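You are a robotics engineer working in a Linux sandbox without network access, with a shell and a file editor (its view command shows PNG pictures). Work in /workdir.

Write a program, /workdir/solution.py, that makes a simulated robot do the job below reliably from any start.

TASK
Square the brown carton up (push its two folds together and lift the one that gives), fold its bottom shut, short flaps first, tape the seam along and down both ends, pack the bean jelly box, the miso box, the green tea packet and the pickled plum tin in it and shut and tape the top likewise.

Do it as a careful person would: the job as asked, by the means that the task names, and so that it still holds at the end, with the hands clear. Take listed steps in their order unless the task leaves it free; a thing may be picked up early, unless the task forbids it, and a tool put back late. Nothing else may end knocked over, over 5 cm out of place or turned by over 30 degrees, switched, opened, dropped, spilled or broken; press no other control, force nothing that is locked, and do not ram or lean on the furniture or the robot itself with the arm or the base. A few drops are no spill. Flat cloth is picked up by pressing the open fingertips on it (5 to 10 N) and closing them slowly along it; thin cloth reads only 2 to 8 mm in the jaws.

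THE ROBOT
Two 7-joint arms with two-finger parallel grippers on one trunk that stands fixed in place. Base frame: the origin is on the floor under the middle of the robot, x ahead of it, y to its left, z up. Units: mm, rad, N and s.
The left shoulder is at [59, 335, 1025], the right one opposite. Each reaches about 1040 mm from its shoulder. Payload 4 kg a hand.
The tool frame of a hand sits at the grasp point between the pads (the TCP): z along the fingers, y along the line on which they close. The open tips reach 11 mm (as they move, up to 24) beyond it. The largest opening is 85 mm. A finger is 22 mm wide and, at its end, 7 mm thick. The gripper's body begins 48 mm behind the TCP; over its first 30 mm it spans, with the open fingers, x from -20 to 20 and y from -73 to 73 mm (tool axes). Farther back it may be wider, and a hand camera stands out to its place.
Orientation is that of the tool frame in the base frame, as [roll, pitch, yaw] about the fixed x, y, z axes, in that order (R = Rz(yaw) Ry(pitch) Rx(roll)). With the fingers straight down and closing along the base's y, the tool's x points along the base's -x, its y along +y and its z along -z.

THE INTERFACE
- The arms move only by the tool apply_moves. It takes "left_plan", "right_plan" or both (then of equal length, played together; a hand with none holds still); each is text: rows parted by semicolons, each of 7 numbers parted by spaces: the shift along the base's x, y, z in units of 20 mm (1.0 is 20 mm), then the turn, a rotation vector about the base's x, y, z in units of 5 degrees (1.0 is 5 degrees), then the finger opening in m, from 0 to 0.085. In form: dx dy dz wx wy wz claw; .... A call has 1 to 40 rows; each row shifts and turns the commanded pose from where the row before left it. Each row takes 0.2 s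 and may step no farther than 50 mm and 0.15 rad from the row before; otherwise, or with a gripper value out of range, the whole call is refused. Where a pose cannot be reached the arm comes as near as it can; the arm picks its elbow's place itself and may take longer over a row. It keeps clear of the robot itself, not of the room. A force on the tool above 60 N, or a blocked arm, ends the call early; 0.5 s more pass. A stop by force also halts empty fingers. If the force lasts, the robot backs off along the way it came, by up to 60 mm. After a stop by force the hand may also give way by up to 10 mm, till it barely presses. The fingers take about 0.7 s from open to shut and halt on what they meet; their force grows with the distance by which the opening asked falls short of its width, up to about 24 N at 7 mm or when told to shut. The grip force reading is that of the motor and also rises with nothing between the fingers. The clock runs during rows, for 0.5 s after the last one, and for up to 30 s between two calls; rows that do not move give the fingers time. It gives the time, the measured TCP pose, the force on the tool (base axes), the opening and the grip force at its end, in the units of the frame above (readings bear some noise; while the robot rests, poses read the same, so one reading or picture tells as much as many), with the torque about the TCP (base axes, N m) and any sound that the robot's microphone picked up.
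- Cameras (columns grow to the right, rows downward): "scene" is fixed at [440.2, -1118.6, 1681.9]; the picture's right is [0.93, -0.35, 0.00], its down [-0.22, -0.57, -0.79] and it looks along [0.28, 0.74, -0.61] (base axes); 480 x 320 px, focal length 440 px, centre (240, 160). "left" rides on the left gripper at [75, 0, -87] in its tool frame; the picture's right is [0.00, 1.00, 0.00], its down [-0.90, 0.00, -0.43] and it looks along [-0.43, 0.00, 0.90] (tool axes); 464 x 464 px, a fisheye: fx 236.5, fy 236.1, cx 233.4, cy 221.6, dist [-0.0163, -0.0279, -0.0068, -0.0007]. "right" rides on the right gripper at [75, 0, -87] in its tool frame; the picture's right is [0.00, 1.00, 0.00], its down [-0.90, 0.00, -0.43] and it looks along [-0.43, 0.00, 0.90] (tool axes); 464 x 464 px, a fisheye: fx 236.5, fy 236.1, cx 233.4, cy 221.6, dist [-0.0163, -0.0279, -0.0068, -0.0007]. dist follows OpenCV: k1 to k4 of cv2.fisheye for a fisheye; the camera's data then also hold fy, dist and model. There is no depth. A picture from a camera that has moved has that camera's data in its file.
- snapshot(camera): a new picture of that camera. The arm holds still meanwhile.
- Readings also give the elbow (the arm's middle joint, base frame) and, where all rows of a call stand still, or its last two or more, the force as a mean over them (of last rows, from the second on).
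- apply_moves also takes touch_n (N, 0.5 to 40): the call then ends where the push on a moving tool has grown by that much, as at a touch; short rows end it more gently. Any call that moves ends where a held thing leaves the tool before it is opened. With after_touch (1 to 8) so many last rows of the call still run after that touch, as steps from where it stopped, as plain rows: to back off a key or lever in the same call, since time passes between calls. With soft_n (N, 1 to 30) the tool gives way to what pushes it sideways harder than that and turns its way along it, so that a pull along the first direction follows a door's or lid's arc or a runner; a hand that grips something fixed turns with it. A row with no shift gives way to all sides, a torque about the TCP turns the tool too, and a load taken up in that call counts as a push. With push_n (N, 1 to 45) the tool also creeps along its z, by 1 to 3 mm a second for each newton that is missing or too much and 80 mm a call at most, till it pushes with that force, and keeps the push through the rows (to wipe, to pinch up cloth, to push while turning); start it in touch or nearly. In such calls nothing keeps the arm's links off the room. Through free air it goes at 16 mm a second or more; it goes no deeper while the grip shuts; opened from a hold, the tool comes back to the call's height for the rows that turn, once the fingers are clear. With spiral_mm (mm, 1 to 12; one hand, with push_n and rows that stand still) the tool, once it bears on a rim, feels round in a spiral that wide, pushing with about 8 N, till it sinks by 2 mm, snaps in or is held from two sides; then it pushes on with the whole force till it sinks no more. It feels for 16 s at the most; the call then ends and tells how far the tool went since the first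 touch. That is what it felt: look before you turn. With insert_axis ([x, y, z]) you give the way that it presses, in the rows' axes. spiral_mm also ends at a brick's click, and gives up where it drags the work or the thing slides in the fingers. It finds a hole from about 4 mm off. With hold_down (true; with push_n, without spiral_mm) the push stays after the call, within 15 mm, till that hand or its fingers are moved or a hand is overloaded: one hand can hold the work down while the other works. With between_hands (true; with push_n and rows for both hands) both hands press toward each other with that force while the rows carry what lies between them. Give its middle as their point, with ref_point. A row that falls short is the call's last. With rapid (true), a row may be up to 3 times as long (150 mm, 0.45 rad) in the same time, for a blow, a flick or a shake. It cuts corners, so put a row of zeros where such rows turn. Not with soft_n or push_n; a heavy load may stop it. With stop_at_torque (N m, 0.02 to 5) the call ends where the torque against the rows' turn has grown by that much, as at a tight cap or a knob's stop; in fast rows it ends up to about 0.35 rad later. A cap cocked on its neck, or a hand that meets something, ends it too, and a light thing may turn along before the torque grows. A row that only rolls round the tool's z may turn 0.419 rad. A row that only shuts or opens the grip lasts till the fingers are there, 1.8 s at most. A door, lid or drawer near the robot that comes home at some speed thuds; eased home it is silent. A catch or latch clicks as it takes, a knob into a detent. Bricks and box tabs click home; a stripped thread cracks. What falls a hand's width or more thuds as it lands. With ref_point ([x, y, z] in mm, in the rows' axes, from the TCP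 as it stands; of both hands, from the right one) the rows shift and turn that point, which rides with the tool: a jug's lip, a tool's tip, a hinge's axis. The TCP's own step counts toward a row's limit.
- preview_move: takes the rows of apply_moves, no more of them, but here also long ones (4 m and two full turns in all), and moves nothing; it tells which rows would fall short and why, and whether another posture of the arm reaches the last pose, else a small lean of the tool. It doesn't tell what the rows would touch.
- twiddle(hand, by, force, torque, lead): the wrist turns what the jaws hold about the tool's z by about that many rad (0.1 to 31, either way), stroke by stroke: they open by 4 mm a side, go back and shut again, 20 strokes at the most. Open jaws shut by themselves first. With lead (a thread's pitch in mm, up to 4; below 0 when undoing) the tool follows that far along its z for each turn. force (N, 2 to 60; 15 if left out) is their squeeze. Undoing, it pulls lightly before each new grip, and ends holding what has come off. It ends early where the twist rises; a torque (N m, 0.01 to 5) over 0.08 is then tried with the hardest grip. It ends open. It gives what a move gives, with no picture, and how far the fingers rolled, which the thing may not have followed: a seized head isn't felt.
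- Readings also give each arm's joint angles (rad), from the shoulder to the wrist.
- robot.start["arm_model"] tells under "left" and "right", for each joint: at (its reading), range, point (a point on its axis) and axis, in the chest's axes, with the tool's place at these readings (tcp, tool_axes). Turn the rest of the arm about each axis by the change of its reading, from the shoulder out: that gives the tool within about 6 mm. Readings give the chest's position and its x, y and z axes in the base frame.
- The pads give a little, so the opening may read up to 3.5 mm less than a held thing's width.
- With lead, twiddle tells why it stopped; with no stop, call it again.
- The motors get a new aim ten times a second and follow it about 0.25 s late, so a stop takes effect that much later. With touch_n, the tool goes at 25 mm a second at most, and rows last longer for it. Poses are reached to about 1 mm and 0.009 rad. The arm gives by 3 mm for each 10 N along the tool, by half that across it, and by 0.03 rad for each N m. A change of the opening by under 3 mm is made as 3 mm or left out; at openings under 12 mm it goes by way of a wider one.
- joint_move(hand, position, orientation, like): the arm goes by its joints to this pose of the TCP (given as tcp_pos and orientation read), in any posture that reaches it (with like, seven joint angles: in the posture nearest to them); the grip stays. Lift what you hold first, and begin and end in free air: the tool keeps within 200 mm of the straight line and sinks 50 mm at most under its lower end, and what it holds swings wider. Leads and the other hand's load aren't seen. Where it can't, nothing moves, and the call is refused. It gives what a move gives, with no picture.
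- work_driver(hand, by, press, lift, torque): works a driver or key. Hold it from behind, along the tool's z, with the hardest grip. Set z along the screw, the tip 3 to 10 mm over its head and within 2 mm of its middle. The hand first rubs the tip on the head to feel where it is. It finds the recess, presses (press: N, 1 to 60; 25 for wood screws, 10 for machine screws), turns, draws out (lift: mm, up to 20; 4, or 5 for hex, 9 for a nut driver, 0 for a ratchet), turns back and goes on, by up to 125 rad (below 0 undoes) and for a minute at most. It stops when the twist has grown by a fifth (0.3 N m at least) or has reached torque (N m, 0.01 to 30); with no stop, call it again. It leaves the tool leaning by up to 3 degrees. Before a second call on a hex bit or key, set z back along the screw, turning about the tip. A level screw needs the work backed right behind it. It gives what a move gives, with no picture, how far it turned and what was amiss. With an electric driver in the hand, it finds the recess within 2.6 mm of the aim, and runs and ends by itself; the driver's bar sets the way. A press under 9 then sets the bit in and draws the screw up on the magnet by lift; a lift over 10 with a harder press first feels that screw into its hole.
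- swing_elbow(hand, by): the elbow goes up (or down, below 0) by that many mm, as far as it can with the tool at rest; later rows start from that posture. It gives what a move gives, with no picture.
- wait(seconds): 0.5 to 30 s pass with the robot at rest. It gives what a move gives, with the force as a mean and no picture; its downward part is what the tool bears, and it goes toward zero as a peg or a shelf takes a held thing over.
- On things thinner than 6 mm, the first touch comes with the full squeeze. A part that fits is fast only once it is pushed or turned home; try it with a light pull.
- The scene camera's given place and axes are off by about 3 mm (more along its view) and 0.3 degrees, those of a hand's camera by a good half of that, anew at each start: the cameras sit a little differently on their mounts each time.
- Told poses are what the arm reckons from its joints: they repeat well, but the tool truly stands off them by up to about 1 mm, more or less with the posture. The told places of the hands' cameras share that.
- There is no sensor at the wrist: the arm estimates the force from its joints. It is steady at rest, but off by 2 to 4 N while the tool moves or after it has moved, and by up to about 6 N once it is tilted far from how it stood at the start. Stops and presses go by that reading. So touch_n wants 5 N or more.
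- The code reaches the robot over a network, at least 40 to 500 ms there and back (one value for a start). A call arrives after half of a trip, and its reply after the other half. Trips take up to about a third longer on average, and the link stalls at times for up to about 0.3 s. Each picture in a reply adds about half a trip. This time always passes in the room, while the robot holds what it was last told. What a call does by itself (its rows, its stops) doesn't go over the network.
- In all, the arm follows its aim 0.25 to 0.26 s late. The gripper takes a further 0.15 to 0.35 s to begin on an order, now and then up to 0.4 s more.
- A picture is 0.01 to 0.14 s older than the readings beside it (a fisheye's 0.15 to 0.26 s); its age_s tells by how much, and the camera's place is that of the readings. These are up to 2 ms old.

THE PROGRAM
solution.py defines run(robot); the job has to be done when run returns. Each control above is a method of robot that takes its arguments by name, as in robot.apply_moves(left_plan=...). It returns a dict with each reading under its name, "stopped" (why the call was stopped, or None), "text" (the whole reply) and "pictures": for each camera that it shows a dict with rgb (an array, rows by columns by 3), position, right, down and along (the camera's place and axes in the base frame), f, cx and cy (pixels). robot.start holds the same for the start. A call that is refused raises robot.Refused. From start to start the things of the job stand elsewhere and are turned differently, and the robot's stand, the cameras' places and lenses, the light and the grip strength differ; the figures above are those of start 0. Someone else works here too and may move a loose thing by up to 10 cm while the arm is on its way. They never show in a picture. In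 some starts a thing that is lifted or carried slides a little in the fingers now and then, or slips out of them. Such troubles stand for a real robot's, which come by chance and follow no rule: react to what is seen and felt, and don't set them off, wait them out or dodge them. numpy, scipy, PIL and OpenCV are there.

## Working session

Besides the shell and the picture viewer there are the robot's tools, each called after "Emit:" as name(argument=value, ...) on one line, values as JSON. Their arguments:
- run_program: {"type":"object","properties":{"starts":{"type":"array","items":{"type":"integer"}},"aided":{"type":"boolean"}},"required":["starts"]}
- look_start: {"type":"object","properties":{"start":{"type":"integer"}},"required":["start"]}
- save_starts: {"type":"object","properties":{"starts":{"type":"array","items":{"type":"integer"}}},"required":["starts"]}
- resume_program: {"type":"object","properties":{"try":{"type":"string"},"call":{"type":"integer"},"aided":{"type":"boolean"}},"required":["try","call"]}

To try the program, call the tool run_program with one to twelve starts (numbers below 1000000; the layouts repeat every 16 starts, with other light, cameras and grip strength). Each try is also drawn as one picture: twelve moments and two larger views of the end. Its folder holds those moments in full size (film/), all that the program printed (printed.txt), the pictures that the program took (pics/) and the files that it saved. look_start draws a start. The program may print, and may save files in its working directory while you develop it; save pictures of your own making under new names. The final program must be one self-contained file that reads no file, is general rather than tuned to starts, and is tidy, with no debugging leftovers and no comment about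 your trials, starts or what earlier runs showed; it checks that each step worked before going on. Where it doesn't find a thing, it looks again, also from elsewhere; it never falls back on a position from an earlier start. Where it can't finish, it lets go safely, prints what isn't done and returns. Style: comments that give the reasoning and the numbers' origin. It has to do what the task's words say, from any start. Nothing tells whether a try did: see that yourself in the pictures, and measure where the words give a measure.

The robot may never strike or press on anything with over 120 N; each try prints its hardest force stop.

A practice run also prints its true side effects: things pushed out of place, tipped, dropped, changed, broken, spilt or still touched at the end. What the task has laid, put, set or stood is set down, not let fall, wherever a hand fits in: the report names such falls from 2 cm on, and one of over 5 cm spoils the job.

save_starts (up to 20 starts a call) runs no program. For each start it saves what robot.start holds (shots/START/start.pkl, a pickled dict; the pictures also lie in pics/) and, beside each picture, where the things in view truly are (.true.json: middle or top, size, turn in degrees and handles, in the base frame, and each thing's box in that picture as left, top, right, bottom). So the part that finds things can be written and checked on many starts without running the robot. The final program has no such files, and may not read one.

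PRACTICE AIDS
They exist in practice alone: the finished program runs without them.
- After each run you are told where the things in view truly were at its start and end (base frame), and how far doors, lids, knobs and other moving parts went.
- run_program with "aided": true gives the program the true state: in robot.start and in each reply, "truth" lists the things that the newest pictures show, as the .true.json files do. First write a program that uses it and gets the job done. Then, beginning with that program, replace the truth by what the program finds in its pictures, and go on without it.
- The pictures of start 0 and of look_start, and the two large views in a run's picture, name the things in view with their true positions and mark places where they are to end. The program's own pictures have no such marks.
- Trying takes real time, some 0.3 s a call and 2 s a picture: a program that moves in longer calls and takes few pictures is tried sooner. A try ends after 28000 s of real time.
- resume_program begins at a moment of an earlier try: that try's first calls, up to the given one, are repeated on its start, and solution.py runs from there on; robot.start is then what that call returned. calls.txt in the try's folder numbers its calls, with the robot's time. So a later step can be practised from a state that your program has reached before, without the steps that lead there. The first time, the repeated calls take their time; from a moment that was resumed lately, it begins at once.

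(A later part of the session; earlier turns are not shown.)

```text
truly, at the start (base frame, mm): brown carton middle [377.0, -642.0, 742.0], turned -161.0 degrees; bean jelly box middle [600.0, -434.0, 758.0], turned -138.0 degrees; brown carton inside top [362.0, -600.0, 818.0], turned -161.0 degrees; miso box middle [578.0, -349.0, 764.0], turned -138.0 degrees; green tea packet middle [523.0, -288.0, 762.0], turned -138.0 degrees; pickled plum tin middle [477.0, -380.0, 765.0], turned -138.0 degrees; brown carton left wall middle [410.0, -630.0, 748.0], turned to 2.0 degrees (shut 90.0, open 0.0); brown carton left bottom flap middle [382.0, -550.0, 748.0], turned to 0.0 degrees (shut 90.0, open 0.0); brown carton left top flap middle [438.0, -710.0, 748.0], turned to 0.0 degrees (shut 90.0, open 0.0); brown carton front bottom flap middle [347.0, -558.0, 742.0], turned to 0.0 degrees (shut 90.0, open 0.0); brown carton front top flap middle [406.0, -726.0, 742.0], turned to 0.0 degrees (shut 90.0, open 0.0); green tray middle [545.0, -373.0, 747.0], turned -138.0 degrees; tea towel middle [763.0, -504.0, 757.0], its own corners [[880.0, -440.0, 741.0], [794.0, -486.0, 741.0], [620.0, -492.0, 741.0], [796.0, -617.0, 741.0]], 30% lying open; brown carton back wall middle [235.0, -691.0, 751.0], turned to 178.0 degrees (shut 90.0, open 0.0); brown carton back bottom flap middle [206.0, -607.0, 751.0], turned to 0.0 degrees (shut 90.0, open 0.0); brown carton back top flap middle [264.0, -775.0, 751.0], turned to 0.0 degrees (shut 90.0, open 0.0)
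truly, at the end (base frame, mm): brown carton middle [390.0, -509.0, 792.0], turned -21.0 degrees; red tape gun middle [117.0, -886.0, 769.0], turned -54.0 degrees; brown carton left top flap middle [296.0, -554.0, 839.0], turned to 90.0 degrees (shut 90.0, open 0.0); brown carton front top flap middle [376.0, -545.0, 843.0], turned to 90.3 degrees (shut 90.0, open 0.0); brown carton left wall middle [260.0, -541.0, 792.0], turned to 88.4 degrees (shut 90.0, open 0.0); brown carton back top flap middle [352.0, -618.0, 843.0], turned to 90.2 degrees (shut 90.0, open 0.0); brown carton right top flap middle [432.0, -609.0, 839.0], turned to 90.0 degrees (shut 90.0, open 0.0); yellow t-shirt middle [90.0, -1162.0, 772.0], its own corners (two of the hem, then the upper outer ends) [[142.0, -1102.0, 741.0], [97.0, -1159.0, 741.0], [-14.0, -1126.0, 741.0], [182.0, -1177.0, 741.0]], the middle of its top edge [14.0, -1204.0, 745.0], 20% lying open; brown carton back wall middle [338.0, -654.0, 792.0], turned to 91.6 degrees (shut 90.0, open 0.0); brown carton back bottom flap middle [352.0, -618.0, 742.0], turned to 90.0 degrees (shut 90.0, open 0.0); green tray middle [545.0, -373.0, 747.0], turned -138.0 degrees
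truly, parts that move: brown carton left wall turns from 90 (shut) to 0 (open) degrees: 2 at the start, 2 to 135.1 on the way, 88.4 at the end; brown carton left bottom flap turns from 90 (shut) to 0 (open) degrees: 0 at the start, 0 to 117 on the way, 89.7 at the end; brown carton left top flap turns from 90 (shut) to 0 (open) degrees: 0 at the start, 0 to 98.2 on the way, 90 at the end; brown carton front bottom flap turns from 90 (shut) to 0 (open) degrees: 0 at the start, -0.2 to 90.5 on the way, 90 at the end; brown carton front top flap turns from 90 (shut) to 0 (open) degrees: 0 at the start, -3.1 to 90.3 on the way, 90.3 at the end; brown carton back wall turns from 90 (shut) to 0 (open) degrees: 178 at the start, 45 to 178 on the way, 91.6 at the end; brown carton back bottom flap turns from 90 (shut) to 0 (open) degrees: 0 at the start, 0 to 90.4 on the way, 90 at the end; brown carton back top flap turns from 90 (shut) to 0 (open) degrees: 0 at the start, 0 to 90.3 on the way, 90.2 at the end

start 621: the program ran to its end; ended at 1132 s after 448 calls; force stops 0; side effects: none; picture: runs/078_start621/film.png
truly, at the start (base frame, mm): brown carton middle [626.0, 336.0, 742.0], turned -45.0 degrees; bean jelly box middle [489.0, 560.0, 758.0], turned -45.0 degrees; brown carton inside top [594.0, 304.0, 818.0], turned -45.0 degrees; miso box middle [406.0, 533.0, 764.0], turned -45.0 degrees; green tea packet middle [348.0, 475.0, 762.0], turned -45.0 degrees; pickled plum tin middle [443.0, 434.0, 765.0], turned -45.0 degrees; green tray middle [431.0, 502.0, 747.0], turned -45.0 degrees; tea towel middle [539.0, 727.0, 757.0], its own corners [[476.0, 845.0, 741.0], [522.0, 759.0, 741.0], [527.0, 585.0, 741.0], [652.0, 761.0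, 741.0]], 30% lying open; brown carton left top flap middle [661.0, 421.0, 748.0], turned to 0.0 degrees (shut 90.0, open 0.0); brown carton left wall middle [601.0, 361.0, 748.0], turned to 2.0 degrees (shut 90.0, open 0.0); brown carton front top flap middle [689.0, 399.0, 742.0], turned to 0.0 degrees (shut 90.0, open 0.0); brown carton left bottom flap middle [541.0, 301.0, 748.0], turned to 0.0 degrees (shut 90.0, open 0.0); brown carton front bottom flap middle [563.0, 273.0, 742.0], turned to 0.0 degrees (shut 90.0, open 0.0)
truly, at the end (base frame, mm): brown carton middle [584.0, 161.0, 792.0], turned 151.0 degrees; red tape gun middle [926.0, 85.0, 769.0], turned 45.0 degrees; brown carton left wall middle [716.0, 176.0, 792.0], turned to 87.6 degrees (shut 90.0, open 0.0); green tray middle [431.0, 502.0, 747.0], turned -45.0 degrees; brown carton left top flap middle [682.0, 193.0, 839.0], turned to 90.0 degrees (shut 90.0, open 0.0); brown carton right top flap middle [554.0, 266.0, 839.0], turned to 90.0 degrees (shut 90.0, open 0.0); brown carton right wall middle [520.0, 283.0, 792.0], turned to 87.6 degrees (shut 90.0, open 0.0); brown carton back top flap middle [634.0, 265.0, 843.0], turned to 90.3 degrees (shut 90.0, open 0.0); brown carton front top flap middle [602.0, 194.0, 843.0], turned to 90.3 degrees (shut 90.0, open 0.0); brown carton back wall middle [652.0, 298.0, 792.0], turned to 92.4 degrees (shut 90.0, open 0.0); tea towel middle [539.0, 727.0, 757.0], its own corners [[476.0, 845.0, 741.0], [522.0, 759.0, 741.0], [527.0, 585.0, 741.0], [652.0, 761.0, 741.0]], 30% lying open; yellow t-shirt middle [1198.0, 55.0, 772.0], its own corners (two of the hem, then the upper outer ends) [[1137.0, 106.0, 741.0], [1195.0, 62.0, 741.0], [1162.0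, -50.0, 741.0], [1212.0, 147.0, 741.0]], the middle of its top edge [1240.0, -22.0, 745.0], 20% lying open
truly, parts that move: brown carton left top flap turns from 90 (shut) to 0 (open) degrees: 0 at the start, -0.9 to 102 on the way, 90 at the end; brown carton left wall turns from 90 (shut) to 0 (open) degrees: 2 at the start, 2 to 135 on the way, 87.6 at the end; brown carton front top flap turns from 90 (shut) to 0 (open) degrees: 0 at the start, -2.2 to 90.4 on the way, 90.3 at the end; brown carton left bottom flap turns from 90 (shut) to 0 (open) degrees: 0 at the start, -0.3 to 119.5 on the way, 89.7 at the end; brown carton front bottom flap turns from 90 (shut) to 0 (open) degrees: 0 at the start, 0 to 90.5 on the way, 90 at the end; brown carton right bottom flap turns from 90 (shut) to 0 (open) degrees: -0 at the start, -0.3 to 115.1 on the way, 89.7 at the end; brown carton back bottom flap turns from 90 (shut) to 0 (open) degrees: 0 at the start, 0 to 90.3 on the way, 90 at the end; brown carton back wall turns from 90 (shut) to 0 (open) degrees: 178 at the start, 45 to 178 on the way, 92.4 at the end

start 622: the program ran to its end; ended at 1242 s after 482 calls; force stops 0; side effects: none; picture: runs/078_start622/film.png
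truly, at the start (base frame, mm): bean jelly box middle [737.0, 141.0, 758.0], turned -94.0 degrees; brown carton inside top [639.0, -112.0, 818.0], turned -93.0 degrees; miso box middle [662.0, 186.0, 764.0], turned -94.0 degrees; green tea packet middle [580.0, 191.0, 762.0], turned -94.0 degrees; pickled plum tin middle [612.0, 93.0, 765.0], turned -94.0 degrees; brown carton back bottom flap middle [588.0, -260.0, 751.0], turned to 0.0 degrees (shut 90.0, open 0.0); brown carton front bottom flap middle [595.0, -110.0, 742.0], turned to 0.0 degrees (shut 90.0, open 0.0); brown carton left bottom flap middle [601.0, -75.0, 748.0], turned to 0.0 degrees (shut 90.0, open 0.0); brown carton back wall middle [677.0, -264.0, 751.0], turned to 178.0 degrees (shut 90.0, open 0.0); brown carton left wall middle [686.0, -79.0, 748.0], turned to 2.0 degrees (shut 90.0, open 0.0); green tray middle [655.0, 146.0, 747.0], turned -94.0 degrees; brown carton back top flap middle [765.0, -268.0, 751.0], turned to 0.0 degrees (shut 90.0, open 0.0); brown carton front top flap middle [773.0, -119.0, 742.0], turned to 0.0 degrees (shut 90.0, open 0.0); brown carton left top flap middle [771.0, -83.0, 748.0], turned to 0.0 degrees (shut 90.0, open 0.0); red tape gun middle [717.0, -435.0, 769.0], turned -3.0 degrees
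truly, at the end (base frame, mm): brown carton middle [540.0, -220.0, 792.0], turned 124.0 degrees; red tape gun middle [715.0, -432.0, 769.0], turned -3.0 degrees; brown carton left wall middle [666.0, -268.0, 792.0], turned to 89.0 degrees (shut 90.0, open 0.0); brown carton left top flap middle [644.0, -237.0, 839.0], turned to 89.9 degrees (shut 90.0, open 0.0); brown carton front top flap middle [572.0, -198.0, 843.0], turned to 90.2 degrees (shut 90.0, open 0.0); brown carton right top flap middle [562.0, -114.0, 839.0], turned to 89.9 degrees (shut 90.0, open 0.0); brown carton back top flap middle [634.0, -153.0, 843.0], turned to 90.2 degrees (shut 90.0, open 0.0); brown carton right wall middle [540.0, -83.0, 792.0], turned to 89.0 degrees (shut 90.0, open 0.0); brown carton back wall middle [665.0, -131.0, 792.0], turned to 91.0 degrees (shut 90.0, open 0.0); yellow t-shirt middle [886.0, -708.0, 772.0], its own corners (two of the hem, then the upper outer ends) [[879.0, -629.0, 741.0], [888.0, -701.0, 741.0], [786.0, -757.0, 741.0], [961.0, -653.0, 741.0]], the middle of its top edge [861.0, -792.0, 745.0], 20% lying open; green tray middle [655.0, 146.0, 747.0], turned -94.0 degrees
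truly, parts that move: brown carton back bottom flap turns from 90 (shut) to 0 (open) degrees: 0 at the start, -0.1 to 90.4 on the way, 90 at the end; brown carton front bottom flap turns from 90 (shut) to 0 (open) degrees: 0 at the start, 0 to 90.3 on the way, 90 at the end; brown carton left bottom flap turns from 90 (shut) to 0 (open) degrees: 0 at the start, 0 to 116.4 on the way, 89.7 at the end; brown carton back wall turns from 90 (shut) to 0 (open) degrees: 178 at the start, 45 to 178 on the way, 91 at the end; brown carton left wall turns from 90 (shut) to 0 (open) degrees: 2 at the start, 2 to 135 on the way, 89 at the end; brown carton back top flap turns from 90 (shut) to 0 (open) degrees: 0 at the start, -1.7 to 90.5 on the way, 90.2 at the end; brown carton front top flap turns from 90 (shut) to 0 (open) degrees: 0 at the start, -1.4 to 90.3 on the way, 90.2 at the end; brown carton left top flap turns from 90 (shut) to 0 (open) degrees: 0 at the start, -0.5 to 102.2 on the way, 89.9 at the end
```

```bash
cd /workdir; for s in 609 611 612 613 614 615 616 618 619 620 621 622; do echo "--- $s"; grep -E "FAILED|SLIP|leant|CRASH|END|REFUSED|PRINT Not|!!" runs/078_start$s/log.txt | cut -c1-220; done
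```

```text
--- 609
   REFUSED joint_move it found no way there; nothing moved right [0.54, 0.11, -0.72, 1.98, -1.85, -0.7, -0.96] [0.95, 0.15, -0.44, 2.28, -1.01, -1.39, -0.05]
== END call 428 t=1203 {'rip': 36, 'snap': 2}
--- 611
   !!see_carton carton call 42 moved 3mm 0deg err [ 6 -6 -4] 1deg skew 2.0/4.9 0.45/39/16.0
   !!see_carton carton call 45 moved 10mm 0deg err [ 15 -11  -4] 2deg skew 2.0/4.9 0.47/39/17.0
   !!see_carton carton call 53 moved 1mm 0deg err [ 6 -6 -4] 1deg skew 2.0/4.9 0.47/43/22.2
   !!see_carton carton call 56 moved 13mm 0deg err [ 17 -13  -4] 1deg skew 2.0/4.9 0.49/43/15.2
   !!see_carton carton call 64 moved 2mm 0deg err [ 7 -6 -4] 1deg skew 2.0/4.9 0.47/44/18.0
   !!see_carton carton call 67 moved 13mm 0deg err [ 18 -13  -4] 1deg skew 2.0/4.9 0.45/38/12.6
FAILED 2 square the carton call 67 Trouble('the carton kept moving') 
   !!see_carton carton call 72 moved 14mm 0deg err [ 6 -5 -4] 1deg skew 2.0/4.9 0.44/38/17.0
   !!see_carton carton call 76 moved 1mm 0deg err [ 6 -6 -4] 1deg skew 2.0/4.9 0.47/44/22.4
   !!see_carton carton call 79 moved 11mm 1deg err [ 16 -12  -4] 2deg skew 2.0/4.9 0.44/36/12.3
   !!see_carton carton call 90 moved 13mm 0deg err [ 17 -13  -4] 1deg skew 2.0/4.9 0.49/43/15.5
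FAILED 2 square the carton call 94 Trouble('the carton kept moving') 
   !!see_carton carton call 98 moved 0mm 0deg err [ 6 -5 -4] 1deg skew 2.0/4.9 0.45/40/20.8
   !!see_carton carton call 101 moved 13mm 0deg err [ 17 -13  -4] 1deg skew 2.0/4.9 0.48/40/15.9
   !!see_carton carton call 109 moved 1mm 0deg err [ 6 -6 -4] 1deg skew 2.0/4.9 0.45/39/19.2
   !!see_carton carton call 112 moved 11mm 0deg err [ 15 -11  -4] 1deg skew 2.0/4.9 0.49/41/17.6
   !!see_carton carton call 120 moved 1mm 0deg err [ 6 -6 -4] 1deg skew 2.0/4.9 0.47/43/17.5
   !!see_carton carton call 123 moved 11mm 0deg err [ 15 -11  -4] 1deg skew 2.0/4.9 0.48/43/15.5
FAILED 2 square the carton call 123 Trouble('the carton kept moving') 
   !!see_carton carton call 132 moved 1mm 0deg err [ 6 -6 -4] 1deg skew 2.0/4.9 0.46/41/20.4
   !!see_carton carton call 135 moved 14mm 0deg err [ 18 -14  -4] 1deg skew 2.0/4.9 0.49/39/14.0
   !!see_carton carton call 143 moved 1mm 0deg err [ 6 -5 -4] 1deg skew 2.0/4.9 0.48/45/21.6
   !!see_carton carton call 146 moved 11mm 0deg err [ 15 -12  -4] 1deg skew 2.0/4.9 0.47/39/16.4
FAILED 2 square the carton call 150 Trouble('the carton kept moving') 
PRINT Not done: square the carton; stand the carton bottom up; put it in place; fold the bottom's short flaps and a long one; fold its last flap; tape the bottom; put the tape gun back; turn the carton over; put it in pl
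== END call 150 t=731 {'rip': 0, 'snap': 0}
--- 612
   !!see_thing bean jelly box call 235 moved 5mm 1deg err [ 1 -9  0] 1deg tilt 0 0.72/33/3.7
   REFUSED joint_move it found no way there; nothing moved right [0.61, 0.14, 1.32, 0.96, 1.93, -1.35, -2.06] [0.53, 0.52, 0.59, 1.08, 1.2, -1.3, -1.66]
   REFUSED joint_move it found no way there; nothing moved right [0.62, 0.55, 0.78, 1.09, 1.1, -1.38, -1.69] [0.45, 0.89, -0.18, 1.21, 0.49, -1.25, -1.27]
   SLIPPED at call 387 joint_move stopped (right hand): the held thing left the tool; the commanded pose is now the measured one {'left': (array([567.3,  21.1, 868.7]), 61.6), 'right': (array([ 787.3, -122.2,  992.4]), 0
FAILED 17 tape the top call 387 Slipped('it slipped out of the fingers') 
FAILED 17 tape the top call 392 NoWay('no way to slide the tape gun') 
FAILED 17 tape the top call 394 NoWay('no way to slide the tape gun') 
FAILED 17 tape the top call 407 NoWay('no way to slide the tape gun') 
PRINT Not done: tape the top; put the tape gun back; slide the tape gun home.
== END call 408 t=1081 {'rip': 18, 'snap': 1}
--- 613
   !!see_flaps carton call 82 moved 1mm 1deg err [ 1 -1  0] 0deg skew 91.7/92.0 flaps [[0, 0, 0, 0], [0, 68, 0, 49]]/[[1, 0, 0, 0], [0, 68, -1, 69]] 0.48/89/46.2
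   !!see_carton carton call 92 moved 0mm 2deg err [ 1 -1  0] 2deg skew 92.3/92.0 flaps [[0, 0, 0, 0], [0, 68, 0, 49]]/[[1, 0, 0, 0], [0, 68, -1, 69]] 0.40/85/59.2
   !!see_carton carton call 96 moved 0mm 0deg err [-7  9  0] 2deg skew 92.3/92.2 0.41/53/30.3
   !!see_carton carton call 200 moved 10mm 1deg err [-3  9  1] 3deg skew 91.0/92.5 0.51/67/31.6
== END call 427 t=1179 {'rip': 36, 'snap': 2}
--- 614
   REFUSED joint_move it found no way there; nothing moved right [-0.73, 0.6, -0.47, 1.67, 2.29, -1.2, -1.98] [-0.59, 0.96, -0.34, 1.69, 1.64, -1.55, -1.84]
   REFUSED joint_move it found no way there; nothing moved right [-1.26, 0.39, -1.48, 1.59, -1.15, -1.14, 1.82] [-1.02, 0.75, -1.38, 1.45, -0.2, -1.25, 2.21]
   REFUSED joint_move it found no way there; nothing moved right [-0.94, 0.59, -1.07, 1.45, -0.31, -1.19, 1.98] [-0.79, 1.05, -1.19, 1.31, 0.72, -1.28, 2.56]
== END call 440 t=1151 {'rip': 36, 'snap': 2}
--- 615
== END call 442 t=1114 {'rip': 36, 'snap': 2}
--- 616
== END call 439 t=1138 {'rip': 38, 'snap': 4}
--- 618
   REFUSED joint_move it found no way there; nothing moved left [0.93, 0.58, 0.82, 1.61, -0.7, 1.12, -1.15] [1.2, 0.81, 1.04, 1.23, -0.77, 1.25, -0.35]
FAILED 0 find the things call 4 NoWay('no free way for the arms') 
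FAILED 0 find the things call 4 NoWay('no free way for the arms') 
FAILED 0 find the things call 4 NoWay('no free way for the arms') 
FAILED 0 find the things call 4 NoWay('no free way for the arms') 
PRINT Not done: find the things; choose where to work; square the carton; stand the carton bottom up; put it in place; fold the bottom's short flaps and a long one; fold its last flap; tape the bottom; put the tape gun b
== END call 4 t=17 {'rip': 0, 'snap': 0}
--- 619
FAILED 7 tape the bottom call 160 NoWay('no way to tape the seam') 
FAILED 8 put the tape gun back call 226 NoWay('no way to put the tape gun back') 
FAILED 8 put the tape gun back call 228 NoWay('no way to put the tape gun back') 
FAILED 8 put the tape gun back call 230 NoWay('no way to put the tape gun back') 
FAILED 8 put the tape gun back call 232 NoWay('no way to put the tape gun back') 
PRINT Not done: put the tape gun back; turn the carton over; put it in place; pack the bean jelly box; pack the miso box; pack the green tea packet; pack the pickled plum tin; fold the top's short flaps and a long one; f
== END call 250 t=742 {'rip': 18, 'snap': 1}
--- 620
   !!see_flaps carton call 142 moved 4mm 1deg err [-2  0  0] 1deg skew 89.6/92.5 flaps [[0, 0, 0, 0], [0, 49, 0, 0]]/[[0, 0, 1, 0], [0, 70, 0, 0]] 0.61/150/46.0
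   !!see_carton carton call 147 moved 1mm 0deg err [-3  0  0] 1deg skew 91.5/92.5 flaps [[0, 0, 0, 0], [0, 49, 0, 0]]/[[0, 0, 1, 0], [0, 70, 0, 0]] 0.55/173/91.6
   !!see_flaps carton call 154 moved 1mm 1deg err [-3  0  0] 1deg skew 89.6/91.4 flaps [[0, 0, 0, 0], [0, 49, 0, 69]]/[[1, 0, 1, 0], [0, 69, 0, 69]] 0.55/173/91.6
   !!see_carton carton call 162 moved 2mm 1deg err [0 0 0] 0deg skew 92.0/91.4 flaps [[0, 0, 0, 0], [0, 49, 0, 69]]/[[1, 0, 1, 0], [0, 69, 0, 69]] 0.67/188/58.8
   !!see_thing green tea packet call 334 moved 27mm 1deg err [-18  14   0] -1deg tilt 0 0.78/26/2.7
== END call 497 t=1304 {'rip': 36, 'snap': 2}
--- 621
== END call 448 t=1132 {'rip': 36, 'snap': 2}
--- 622
== END call 482 t=1241 {'rip': 36, 'snap': 2}
```

```bash
cd /workdir; echo 611; sed -E 's/[0-9.>-]*>[0-9.>-]*//g' runs/078_start611/log.txt | head -40 | cut -c1-200; echo 618; cat runs/078_start618/log.txt | cut -c1-250; cat src/50_motion.py
```

```text
611
== 0 find the things  call 0  t=0
 plan look =1.00 -13.66 1.00 1s ['l az127 ln31']
 plan look =1.00 1.00 1s ['r az50 ln9']
room [696.5 -67.2 740. ] -45.0 {'left': array([0. , 0.1], dtype=float32), 'right': array([0. , 0.1], dtype=float32)}
   survey bean jelly box err [5 0 0] -0deg tilt 0
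   survey green tea packet err [ 27 -15   0] -3deg tilt 0
   survey pickled plum tin err [ 5 -2  0] -0deg tilt 0
== 1 choose where to work  call 4  t=7
   spot [ 371.2 -562.1  740. ] -18.0
== 2 square the carton  call 4  t=7
 plan slide the carton =1.00 1.00 4s ['r az135 ln3']
   11    32 hover     R e[0 0 0] F[2 0 3] g80  
   14    36 down      R e[0 0 0] F[3 0 1] g80  
   15    42 push      R e[-1  0  1] F[ 1  0 -1] g80  
 plan square the carton =0.72   112s ['l az92 ln51', 'r az-167 ln49']
   28   104 hover     L e[1 0 0] F[1 0 0] g0 R e[0 1 0] F[2 0 0] g37  
      unconvincing tray call 30 0.70/27/0.8 (no truth)
   31   114 down      L e[-1  0  0] F[1 0 1] g0 R e[ 0  0 -1] F[ 2 -1  1] g37  
   32   115 low       L e[0 0 0] F[1 1 0] g0 R e[0 0 0] F[ 3  1 -1] g37  
   33   118 squeeze   L e[12  8  1] F[ 7 10  1] g0 R e[-7 -7  2] F[ -5 -10  -2] g38  
   34   126 crack     L e[ 5  4 -2] F[5 5 0] g0 R e[-2 -2  1] F[-1 -5  1] g37  
   35   131 raise     L e[14 10 -2] F[10 12  0] g0 R e[-4 -5  7] F[-2 -6 12] g37  
   38   151           L e[ 0  1 -1] F[-1  0 -1] g0 R e[0 0 0] F[ 1  1 -1] g36  stopped in row 22 (right hand): the held thing left the tool
 plan square the carton =0.70  71s ['l az93 ln52', 'r az-160 ln47']
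   !!see_carton carton call 42 moved 3mm 0deg err [ 6 -6 -4] 1deg skew 2.0/4.9 0.45/39/16.0
   43   177 hover     L e[1 0 0] F[0 0 2] g0 R e[0 0 0] F[ 0 -1  0] g36  
      unconvincing tray call 45 0.70/29/0.9 (no truth)
   !!see_carton carton call 45 moved 10mm 0deg err [ 15 -11  -4] 2deg skew 2.0/4.9 0.47/39/17.0
 plan square the carton =0.70  40s ['l az93 ln46', 'r az-161 ln47']
   see_carton carton call 49 moved 11mm 0deg err [ 6 -5 -4] 1deg skew 2.0/4.9 0.45/39/18.0
 plan square the carton =0.72   73s ['l az96 ln45', 'r az-166 ln49']
   !!see_carton carton call 53 moved 1mm 0deg err [ 6 -6 -4] 1deg skew 2.0/4.9 0.47/43/22.2
   54   242 hover     L e[0 0 0] F[2 0 1] g0 R e[ 0  0 -1] F[ 2 -1  1] g36  
      unconvincing tray call 56 0.70/28/0.9 (no truth)
   !!see_carton carton call 56 moved 13mm 0deg err [ 17 -13  -4] 1deg skew 2.0/4.9 0.49/43/15.2
 plan square the carton =0.71  37s ['l az95 ln52', 'r az-161 ln47']
   see_carton carton call 60 moved 14mm 0deg err [ 5 -5 -4] 1deg skew 2.0/4.9 0.49/48/22.5
 plan square the carton =0.72   84s ['l az91 ln49', 'r az-165 ln49']
   !!see_carton carton call 64 moved 2mm 0deg err [ 7 -6 -4] 1deg skew 2.0/4.9 0.47/44/18.0
   65   308 hover     L e[ 0  0 -1] F[0 1 1] g0 R e[ 0  0 -1] F[3 0 0] g36  
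618
== 0 find the things  call 0  t=0
 plan look =1.00 0.93>1.00 2s ['l az161 ln19']
   REFUSED joint_move it found no way there; nothing moved left [0.93, 0.58, 0.82, 1.61, -0.7, 1.12, -1.15] [1.2, 0.81, 1.04, 1.23, -0.77, 1.25, -0.35]
   no route [0.23, 0.92, -1.16, 1.17, 0.94, 1.33, -1.39] [1.45, 1.02, 1.22, 0.84, -0.82, 1.37, 0.42]
   no route [0.23, 0.92, -1.16, 1.17, 0.94, 1.33, -1.39] [1.45, 1.02, 1.22, 0.84, -0.82, 1.37, 0.42]
   no route [0.23, 0.92, -1.16, 1.17, 0.94, 1.33, -1.39] [1.45, 1.02, 1.22, 0.84, -0.82, 1.37, 0.42]
   no route [0.23, 0.92, -1.16, 1.17, 0.94, 1.33, -1.39] [1.45, 1.02, 1.22, 0.84, -0.82, 1.37, 0.42]
   no route [0.23, 0.92, -1.16, 1.17, 0.94, 1.33, -1.39] [1.45, 1.02, 1.22, 0.84, -0.82, 1.37, 0.42]
   no route [0.23, 0.92, -1.16, 1.17, 0.94, 1.33, -1.39] [1.45, 1.02, 1.22, 0.84, -0.82, 1.37, 0.42]
FAILED 0 find the things call 4 NoWay('no free way for the arms') 
PRINT As I went to find the things: no free way for the arms.
== 0 find the things  call 4  t=17 AGAIN
 plan look =1.00 1.00 0s ['l az137 ln18']
   no route [0.23, 0.92, -1.16, 1.17, 0.94, 1.33, -1.39] [1.38, 1.0, 1.12, 0.94, -0.92, 1.27, -0.94]
   no route [0.23, 0.92, -1.16, 1.17, 0.94, 1.33, -1.39] [1.38, 1.0, 1.12, 0.94, -0.92, 1.27, -0.94]
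   no route [0.23, 0.92, -1.16, 1.17, 0.94, 1.33, -1.39] [1.38, 1.0, 1.12, 0.94, -0.92, 1.27, -0.94]
   no route [0.23, 0.92, -1.16, 1.17, 0.94, 1.33, -1.39] [1.38, 1.0, 1.12, 0.94, -0.92, 1.27, -0.94]
   no route [0.23, 0.92, -1.16, 1.17, 0.94, 1.33, -1.39] [1.38, 1.0, 1.12, 0.94, -0.92, 1.27, -0.94]
   no route [0.23, 0.92, -1.16, 1.17, 0.94, 1.33, -1.39] [1.38, 1.0, 1.12, 0.94, -0.92, 1.27, -0.94]
   no route [0.23, 0.92, -1.16, 1.17, 0.94, 1.33, -1.39] [1.38, 1.0, 1.12, 0.94, -0.92, 1.27, -0.94]
FAILED 0 find the things call 4 NoWay('no free way for the arms') 
PRINT As I went to find the things: no free way for the arms.
== 0 find the things  call 4  t=17 AGAIN
 plan look =1.00 0.77>1.00 0s ['l az168 ln19']
   no route [0.23, 0.92, -1.16, 1.17, 0.94, 1.33, -1.39] [1.36, 0.99, 0.8, 0.79, -0.44, 1.26, 0.01]
   no route [0.23, 0.92, -1.16, 1.17, 0.94, 1.33, -1.39] [1.36, 0.99, 0.8, 0.79, -0.44, 1.26, 0.01]
   no route [0.23, 0.92, -1.16, 1.17, 0.94, 1.33, -1.39] [1.36, 0.99, 0.8, 0.79, -0.44, 1.26, 0.01]
   no route [0.23, 0.92, -1.16, 1.17, 0.94, 1.33, -1.39] [1.36, 0.99, 0.8, 0.79, -0.44, 1.26, 0.01]
   no route [0.23, 0.92, -1.16, 1.17, 0.94, 1.33, -1.39] [1.36, 0.99, 0.8, 0.79, -0.44, 1.26, 0.01]
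   no route [0.23, 0.92, -1.16, 1.17, 0.94, 1.33, -1.39] [1.36, 0.99, 0.8, 0.79, -0.44, 1.26, 0.01]
   no route [0.23, 0.92, -1.16, 1.17, 0.94, 1.33, -1.39] [1.36, 0.99, 0.8, 0.79, -0.44, 1.26, 0.01]
FAILED 0 find the things call 4 NoWay('no free way for the arms') 
PRINT As I went to find the things: no free way for the arms.
== 0 find the things  call 4  t=17 AGAIN
 plan look =1.00 1.00 0s ['l az153 ln17']
   no route [0.23, 0.92, -1.16, 1.17, 0.94, 1.33, -1.39] [1.35, 1.01, 1.03, 0.76, -0.74, 1.35, -0.93]
   no route [0.23, 0.92, -1.16, 1.17, 0.94, 1.33, -1.39] [1.35, 1.01, 1.03, 0.76, -0.74, 1.35, -0.93]
   no route [0.23, 0.92, -1.16, 1.17, 0.94, 1.33, -1.39] [1.35, 1.01, 1.03, 0.76, -0.74, 1.35, -0.93]
   no route [0.23, 0.92, -1.16, 1.17, 0.94, 1.33, -1.39] [1.35, 1.01, 1.03, 0.76, -0.74, 1.35, -0.93]
   no route [0.23, 0.92, -1.16, 1.17, 0.94, 1.33, -1.39] [1.35, 1.01, 1.03, 0.76, -0.74, 1.35, -0.93]
   no route [0.23, 0.92, -1.16, 1.17, 0.94, 1.33, -1.39] [1.35, 1.01, 1.03, 0.76, -0.74, 1.35, -0.93]
   no route [0.23, 0.92, -1.16, 1.17, 0.94, 1.33, -1.39] [1.35, 1.01, 1.03, 0.76, -0.74, 1.35, -0.93]
FAILED 0 find the things call 4 NoWay('no free way for the arms') 
PRINT As I went to find the things: no free way for the arms.
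PRINT Not done: find the things; choose where to work; square the carton; stand the carton bottom up; put it in place; fold the bottom's short flaps and a long one; fold its last flap; tape the bottom; put the tape gun back; turn the carton over; put
== END call 4 t=17 {'rip': 0, 'snap': 0}


# ---------------------------------------------------------------------------------------
# Moving
# ---------------------------------------------------------------------------------------

class Bot:
    """The robot, with its last readings and the poses that its hands were last told."""

    def __init__(self, robot):
        self.robot, self.last, self.heard = robot, robot.start, []
        self.carrying, self.random = set(), np.random.default_rng(0)
        self.trail = []     # the rows since the hands last began something, each as poses by hand
        self.arms = {h: Arm(robot.start, h) for h in HANDS}
        self.told = {h: Pose(self.place(h), self.tool(h), min(85.0, self.gap(h))) for h in HANDS}

    def place(self, hand):
        return np.array(self.last[hand + "_tcp_pos"], float)

    def tool(self, hand):
        return Rotation.from_euler("xyz", self.last[hand + "_orientation"]).as_matrix()

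    def gap(self, hand):
        return float(self.last[hand + "_finger_gap"])

    def force(self, hand):
        return np.array(self.last[hand + "_force"], float)

    def joints(self, hand):
        return np.array(self.last[hand + "_joint angles"], float)

    def balls(self, hand, loaded=True):
        balls = self.arms[hand].balls(self.joints(hand), self.gap(hand))
        return balls if loaded else balls[:len(balls) - len(self.arms[hand].load)]

    def call(self, control, **arguments):
        self.last = {**self.last, **getattr(self.robot, control)(**arguments)}
        self.heard += re.findall(r"rip|snap", " ".join(re.findall(r"heard:.*", self.last["text"])))    # the tape's sounds
        for hand in self.carrying:
            if self.gap(hand) < 12 or re.search(r"(%s hand\)|^[^(]*): the held thing left" % hand, self.last["stopped"] or ""):
                self.halted()
                self.carrying, self.trail = set(), []
                raise Slipped("it slipped out of the fingers")

    def halted(self):
        """After a stop the robot goes on from where the hands are."""
        self.told = {h: Pose(self.place(h), self.tool(h), self.told[h].gap) for h in HANDS}

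    def go(self, ways, step=20.0, angle=0.1, **options):
        """Takes the hands through lists of poses together, in rows of at most step mm and angle rad.

        Tells whether a touch that was asked for ended the move; any other stop is Trouble.
        """
        rows, last = [], {h: self.told[h] for h in ways}
        for poses in zip(*ways.values()):
            poses = dict(zip(ways, poses))
            lines = {h: between((last[h].place, last[h].tool), (p.place, p.tool), step, angle) for h, p in poses.items()}
            parts = max(n for n, _ in lines.values())
            rows += [{h: Pose(*lines[h][1](t), np.interp(t, (0, 1), (last[h].gap, p.gap))) for h, p in poses.items()}
                     for t in np.linspace(0, 1, parts + 1)[1:]]
            last = poses
        while rows:
            self.call("apply_moves", **{h + "_plan": self.write(h, [row[h] for row in rows[:40]]) for h in ways}, **options)
            stop = re.search(r"(stopped in|out of reach.*?|fell short.*?) row (\d+).*", self.last["text"])
            done = int(stop.group(2)) if stop else 40
            self.trail, rows = self.trail + rows[:done], rows[done:]
            if stop or self.last["stopped"]:
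                self.halted()
                if "as much as was asked" in self.last["text"]:
                    return True
                # Card that leaves two open tips is taken for a lost load and ends the call too: then go on.
                if "the held thing left" not in self.last["text"]:
                    raise Stopped("a move was stopped: %s" % (self.last["stopped"] or "out of reach"))
                rows = rows or self.trail[-1:]
        return False

    def retreat(self):
        """Takes the hands back along the way that they came; if that is blocked by now, back along their fingers."""
        trail, self.trail = self.trail[::-1], []
        # After a jam the last rows lie beyond where the hands have got.
        off = [max(norm(self.place(h) - pose.place) for h, pose in row.items()) for row in trail] + [np.inf]
        trail = trail[next((k + 1 for k in range(len(trail)) if off[k] < off[k + 1]), 0):]
        for hands, rows in itertools.groupby(trail, key=tuple):
            rows = list(rows)
            self.carrying -= {h for h in hands if any(row[h].gap for row in rows)}
            if self.go({h: [row[h] for row in rows] for h in hands}, 45, 0.14, touch_n=25):
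                for hand in {h for row in trail for h in row if self.told[h].place[2] < TABLE + 350}:
                    self.go({hand: [self.told[hand].back(80) + Z * 40]}, touch_n=25)
                break
        self.trail = []

    def write(self, hand, poses):
        """Poses as the text of rows, in the interface's units, within its limits of 50 mm and 0.15 rad."""
        rows = []
        for pose in poses:
            told = self.told[hand]
            shift, spin = pose.place - told.place, rotvec(pose.tool @ told.tool.T)
            shift, spin = shift * min(1, 49 / (norm(shift) + 1e-9)), spin * min(1, 0.148 / (norm(spin) + 1e-9))
            rows.append(" ".join("%.5f" % n for n in (*shift / 20, *np.degrees(spin) / 5, pose.gap / 1000)))
            self.told[hand] = Pose(told.place + shift, Rotation.from_rotvec(spin).as_matrix() @ told.tool, pose.gap)
        return ";".join(rows)

    def play(self, plan, *stages, shift=None, gap=None, only=None, **options):
        """Plays stages of a plan; if given, with a correction to each hand's places, another opening, or one hand only."""
        ways = {h: [(p if gap is None else p.opened(gap)) + (shift or {}).get(h, 0) for p in way]
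                for h, way in plan.poses(*stages).items() if only in (None, h)}
        return self.go(ways, **options)

    def grip(self, **gaps):
        self.go({h: [self.told[h].opened(gap)] for h, gap in gaps.items()})

    def begin(self, plan, solids):
        """Brings the hands to a plan's first poses, in the postures that it needs."""
        first, self.trail = {h: way[0] for h, way in plan.poses(plan.stages[0]).items() if h not in plan.busy}, []
        gaps = {h: p.gap for h, p in first.items() if abs(p.gap - self.told[h].gap) > 3}
        if gaps:
            self.grip(**gaps)
        for attempt in range(7):
            if attempt == 2 and len(first) == 2:    # each hand is in the other one's way
                coming = {h: np.vstack([self.balls(h), self.arms[h].balls(plan.joints[h][0], self.gap(h))]) for h in HANDS}
                asides = [(clear_of, coming[OTHER[h]], plan_aside, h, self.told[h], solids) for h in HANDS]
                self.begin(best_plan(self, "make way", asides), solids)
            for hand in list(first)[::(1, -1)[attempt % 2]]:
                route = find_route(self.arms[hand], self.joints(hand), plan.joints[hand][0], self.gap(hand),
                                   solids, self.balls(OTHER[hand]), attempt)
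                if route and self.travel(hand, route, first[hand], 1 / (1 + attempt / 2)):
                    del first[hand]
                self.trail = []
            if not first:
                self.trail = [{h: self.told[h] for h in plan.ways}]
                return
        raise NoWay("no free way for the arms")

    def travel(self, hand, route, end, stride):
        """Tells whether the arm kept to the route. joint_move finds no long ways, so it gets strides of some rad."""
        def pose(q):
            place, tool = (a[0] for a in self.arms[hand].forward(q[None])[:2])
            return end if np.allclose(q, route[-1]) else Pose(place, tool, end.gap)

        for start, goal in zip(route, route[1:]):
            stops = np.linspace(start, goal, int(np.abs(goal - start).max() / stride) + 2)
            for before, q in zip(stops, stops[1:]):
                aimed = pose(q).opened(self.told[hand].gap)
                try:
                    self.call("joint_move", hand=hand, position=aimed.place.tolist(), like=q.tolist(),
                              orientation=Rotation.from_matrix(aimed.tool).as_euler("xyz").tolist())
                    if self.last["stopped"]:
                        self.halted()
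                        raise Stopped("an arm was stopped on its way: %s" % self.last["stopped"])
                    self.told[hand] = aimed
                except self.robot.Refused:
                    # Rows can do what joint_move won't; if they fall short, there is another route from there.
                    with contextlib.suppress(Stopped):
                        self.go({hand: [pose(p).opened(aimed.gap) for p in np.linspace(before, q, 7)[1:]]}, 35, 0.12)
                if np.abs(self.joints(hand) - q).max() > 0.35 or norm(self.told[hand].place - aimed.place) > 1:
                    return False
        return True
```

```bash
cd /workdir; cat src/40_planner.py
```

```text
# ---------------------------------------------------------------------------------------
# Planning. A score of 1 means that every ball has the room it wants, 0 that one touches.
# ---------------------------------------------------------------------------------------

GOOD, PASSABLE = 0.7, 0.3


def fittest(score):
    """Which candidates pass; if hardly any do, those that come nearest, so that better ones can be bred from them."""
    return np.argsort(-score, kind="stable")[:max(12, (score > 0.05).sum())]


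class Plan:
    """Many candidate ways for one or both hands through the same stages, of which one is chosen.

    fill(plan, *arguments) draws the free choices and adds the stages. Given a parent, the
    choices are drawn near to those of its best candidates.
    """

    def __init__(self, fill, arguments, random, count, parent=None, spread=0.0):
        self.random, self.count, self.parent, self.spread = random, count, parent, spread
        self.draws, self.stages, self.solids, self.ways, self.cost = [], [], [], {}, {}
        self.other = {}     # from which pose on a resting arm will be where (as balls), if not where it is
        self.busy = ()      # hands that are at work already, and so must go on from their present posture
        self.through = ()   # hands whose wrist has to pass through straight, which it does with the elbow well out
        self.correction = np.eye(3), 0 * Z, 0 * Z
        self.score, self.merit, self.best, self.joints, self.elite = -99.0, -99.0, {}, {}, []
        fill(self, *arguments)

    def some(self, low, high):
        draw = self.random.uniform(0, 1, self.count)
        if self.parent:
            bred = np.resize(self.parent.draws[len(self.draws)][self.parent.elite], self.count)
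            draw = np.clip(bred + self.random.normal(0, self.spread, self.count) * (np.arange(self.count) > 1), 0, 0.999)
        self.draws.append(draw)
        return low + (high - low) * draw

    def any(self, *choices):
        return np.array(choices)[self.some(0, len(choices)).astype(int)]

    def add(self, stage, solids, **poses):
        """Appends a pose for each hand (one left out stays), with poses between for the checks."""
        full = lambda a, *shape: np.broadcast_to(a, (self.count, *shape))
        poses = {h: Pose(full(p.place, 3), full(p.tool, 3, 3), p.gap, full(p.press, 3)) for h, p in poses.items()}
        poses = {**{h: way[-1] for h, way in self.ways.items()}, **poses}
        lines = {h: between((way[-1].place, way[-1].tool), (poses[h].place, poses[h].tool), 32, 0.3)
                 for h, way in self.ways.items()}
        parts = max([n for n, _ in lines.values()], default=1)
        for k in range(1, parts + 1):
            for hand, pose in poses.items():
                self.ways.setdefault(hand, []).append(Pose(*lines[hand][1](k / parts), pose.gap) if k < parts else pose)
            self.stages.append(stage if k == parts else None)
            self.solids.append(solids)

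    def poses(self, *stages):
        """The chosen poses of these stages, for each hand."""
        return {h: [Pose(p.place[self.best[h]] + p.press[self.best[h]], p.tool[self.best[h]], p.gap).carried(*self.correction)
                    for p, stage in zip(way, self.stages) if stage in stages] for h, way in self.ways.items()}

    def follow(self, planned, seen):
        """Moves the plan with a thing that isn't quite where it was planned for. Tells whether that will do."""
        self.correction = seen.axes @ planned.axes.T, planned.centre, level(seen.centre, planned.centre[2])
        return near(planned, seen)

    def outcome(self):
        spin, start, end = self.correction
        return self.result.turned(spin, end + spin @ (self.result.centre - start))

    def placed(self, arm, hand, k, which):
        """The hand's balls at the kth pose of some candidates: centres, radius and room."""
        pose, balls = self.ways[hand][k], arm.hand(self.ways[hand][k].gap)
        return pose.place[which, None] + balls[:, :3] @ flip(pose.tool[which]), balls[:, 3], balls[:, 4]

    def shortlist(self, arm, hand, now, still):
        """One hand's best (bonus, score, candidate, postures); still is the resting arm's balls, if any."""
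        def room(k, centres, radius, wanted):
            free = np.hstack([distance(centres[:, part], self.solids[k], (radius + wanted)[part].max())
                              for part in np.array_split(np.arange(len(radius)), 1 + len(radius) // 30)])
            balls = [still] + [balls for first, balls in self.other.items() if first <= k]
            if balls[-1] is not None:
                free = np.minimum(free, distance_to_balls(centres, balls[-1]) - 8)
            return ((free - radius) / wanted).min(1)

        way, cost = self.ways[hand], self.cost.get(hand, 0) + np.zeros(self.count)
        score = np.minimum(1, np.min([arm.stretch(p.place + p.press, p.tool) for p in way], 0))
        top = fittest(score)
        if score.max() < -1.5:
            return []
        for k in range(len(way)):
            score[top] = np.minimum(score[top], room(k, *self.placed(arm, hand, k, top)))
            top = top[fittest(score[top])]
        top = top[np.argsort(cost[top] - score[top])[:40]]

        # Postures for the first pose: from the present one, and from seeds all over the joints' ranges.
        seeds = 1 if hand in self.busy else max(20, 120 // len(top))
        which = np.repeat(top, seeds)
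        q = self.random.uniform(arm.low, arm.high, (len(which), 7))
        q[:, 0], q[:, 1], q[:, 3] = q[:, 0] * 0.6, np.abs(q[:, 1]) * 0.7, np.abs(q[:, 3])
        for k in range(min(seeds, 5)):
            q[k::seeds] = now + self.random.normal(0, 0.15 * k, (len(top), 7))
        if self.parent and seeds > 1:
            q[5::seeds] = self.parent.joints[hand][0]
        q = wrap(arm.track(q, way[0].place[which], way[0].tool[which], 22, 1e-3)[0], 2 * np.pi)
        score, path = score[which], np.zeros((len(which), 0, 7))
        for k, pose in enumerate(way):
            q, error, points = arm.track(q, pose.place[which], pose.tool[which], 3)
            links = arm.links(points)
            own = norm(links[:, :3, None] - self.placed(arm, hand, k, which)[0][:, None, ::3]).min((1, 2))
            score = np.min([score, 2 - error / 2, arm.ease(q, k and hand in self.through), (own - 75) / 40,
                            arm.spare(points, pose.place[which]) / 2, room(k, links, LINKS[:, 3], LINKS[:, 4])], 0)
            if not k and hand not in self.busy:     # what joint_move has to get to
                score = np.minimum(score, (arm.elbow_rise(points) - 20) / 40)
            if not k and hand in self.through:      # else the elbow swings inward, against the trunk
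                score = np.minimum(score, (arm.elbow_swing(points) - 5) / 20)
            alive = fittest(score)
            q, which, score, path = q[alive], which[alive], score[alive], np.hstack([path, q[:, None]])[alive]
        # An elbow that is high and on its own side leaves the most freedom for the steps to come.
        elbow = (points[alive, 3] - arm.shoulder) @ vec(0, 0.4 * SIDE[hand], 1)
        if hand in self.through:
            elbow = 3 * np.minimum(SIDE[hand] * (arm.forward(path[:, 0])[2][:, 3] - arm.shoulder)[:, 1], 260)
        travel = np.abs(path[:, 0] - now).max(1) + 2 * (path[:, 0, 5] * now[5] < 0)     # a wrist that flips swings wide
        bonus = elbow / 2000 - cost[which] - 0.05 * travel
        chosen = []
        for i in np.argsort(-score - bonus):
            if len(chosen) < 60 and sum(c[2] == which[i] for c in chosen) < 2:
                chosen.append((bonus[i], score[i], which[i], path[i]))
        return chosen

    def choose(self, bot):
        hands = list(self.ways)
        still = bot.balls(OTHER[hands[0]]) if len(hands) == 1 else None
        lists = []
        for hand in hands:
            lists.append(self.shortlist(bot.arms[hand], hand, bot.joints(hand), still))
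            if not lists[-1]:
                return self
        bodies = {}

        def body(hand, entry):
            if id(entry) not in bodies:
                bodies[id(entry)] = [bot.arms[hand].body(q[None], pose.gap) for q, pose in zip(entry[3], self.ways[hand])]
            return bodies[id(entry)]

        def apart(a, b):
            # The robot itself refuses to bring its two arms nearer than about 8 mm.
            return min(((cdist(p[0], q[0]) - s[:, :1] - t[:, 0] - 8) / np.maximum(s[:, 1:], t[:, 1])).min()
                       for (p, s), (q, t) in zip(body(hands[0], a), body(hands[1], b)))

        # Sets in the order of their own merit, till none can be among the best in spite of the room between the arms.
        ranking = []
        for entries in sorted(itertools.product(*lists), key=lambda es: -min(e[1] for e in es) - np.mean([e[0] for e in es]))[:900]:
            bonus, score = np.mean([e[0] for e in entries]), min(e[1] for e in entries)
            if len(ranking) > 5 and score + bonus <= ranking[5][0]:
                break
            score = min(score, apart(*entries)) if len(hands) == 2 else score
            ranking = sorted(ranking + [(score + bonus, score, entries)], key=lambda r: -r[0])[:6]
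        self.merit, self.score, entries = ranking[0]
        self.best, self.joints = ({h: e[i] for h, e in zip(hands, entries)} for i in (2, 3))
        self.elite = [e[2] for _, _, entries in ranking for e in entries]
        return self


def best_plan(bot, what, options, enough=GOOD):
    """The plan of the first of these options, each (fill, arguments...), that is good; or else the best."""
    best = None
    for fill, *arguments in options:
        plan = Plan(fill, arguments, bot.random, 500).choose(bot)
        for spread, hopeless in ((0.25, -5), (0.18, -2), (0.12, -0.8), (0.1, 0), (0.06, 0.15)):
            if hopeless < plan.score < enough + spread:
                plan = max(plan, Plan(fill, arguments, bot.random, 150, plan, spread).choose(bot), key=lambda p: p.merit)
        if best is None or plan.score > best.score:
            best = plan
        if plan.score >= enough:
            break
    if best is None or best.score < PASSABLE:
        raise NoWay("no way to " + what)
    return best


def clear_of(plan, other, fill, *arguments):
    """A plan for one hand, with the other arm taken to be these balls rather than where it is."""
    plan.other[0] = other
    fill(plan, *arguments)


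def plan_aside(plan, hand, pose, solids):
    """A pose some way off."""
    shift = vec(plan.some(-150, 100), SIDE[hand] * plan.some(0, 250), plan.some(0, 150))
    plan.cost = {hand: norm(shift) / 1000}
    plan.add("aside", solids, **{hand: pose + shift})


def find_route(arm, start, goal, gap, solids, other, seed):
    """Postures from start to goal between which the joints can turn evenly, clear of everything."""
    def clearance(q):
        centres, sizes = arm.body(q, gap)
        free = np.minimum(distance(centres, solids, 100), distance_to_balls(centres, other)) - sizes[:, 0]
        own = norm(centres[:, :3, None] - centres[:, None, len(LINKS)::3]).min((1, 2)) - 75
        place, _, points, _ = arm.forward(q)
        return np.column_stack([free[:, :len(LINKS)].min(1), free[:, len(LINKS):].min(1), own,
                                arm.elbow_rise(points) - 10, 15 * arm.spare(points, place)])

    random, ends = np.random.default_rng(seed), clearance(np.array([start, goal]))
    centres, sizes = arm.body(goal[None], gap)
    if (distance_to_balls(centres, other) - sizes[:, 0]).min() < 8:
        return None     # the other arm has to go first
    if len(arm.load) and start[5] * goal[5] < 0:
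        # With a load, joint_move seldom takes a wrist through straight. Rows do, if it bends in the elbow's plane.
        for k in range(300):
            passage = np.tile((start + goal) / 2 + random.normal(0, 0.1 + k / 500, 7), (18, 1))
            passage[:, 4], passage[:, 5] = 0, np.sign(start[5]) * np.linspace(BENT, -BENT, 18)
            if clearance(passage).min() > 40 and arm.ease(passage, True).min() >= 1 and passage[0, 3] > 0.9:
                legs = [find_route(arm, a, b, gap, solids, other, seed) for a, b in ((start, passage[0]), (passage[-1], goal))]
                return legs[0] + legs[1] if all(legs) else None
        return None

    def advance(a, b):
        """The last free posture on the way from a to b."""
        q = np.linspace(a, b, int(np.abs(b - a).max() / 0.05) + 2)
        # 30 mm all round, but near either end no more than there is at that end.
        wanted = np.minimum(30, np.min([room - 4 + 25 * col(norm(q - end)) for room, end in zip(ends, (start, goal))], 0))
        blocked = np.flatnonzero((clearance(q) < wanted).any(1))
        return q[max(blocked[0] - 2, 0)] if len(blocked) else b

    # Two trees of free ways grow from both ends till they meet; a branch is a list of postures.
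    trees = [[start]], [[goal]]
    low, high = np.maximum(arm.low + 0.15, (-9, 0.15, -9, 0.5, -9, -9, -9)), arm.high - 0.15
    for k in range(1200):
        target, branches = np.clip((start, goal)[k % 2] + random.normal(0, min(k / 40, 1), 7) * random.uniform(), low, high), {}
        if len(arm.load):
            target[5] = np.copysign(max(abs(target[5]), BENT), start[5])
        for side in (k % 2, 1 - k % 2):
            nearest = min(trees[side], key=lambda branch: norm(branch[-1] - target))
            reached, wanted = advance(nearest[-1], target), target
            branches[side], target = nearest + [reached], reached
            trees[side].append(branches[side])
        if reached is wanted:
            route, short = branches[0] + branches[1][::-1], [start]
            while len(route) > 1:
                skip = next((i for i in range(len(route) - 1, 1, -1) if advance(route[0], route[i]) is route[i]), 1)
                route = route[skip:]
                short.append(route[0])
            return short
    return None
```

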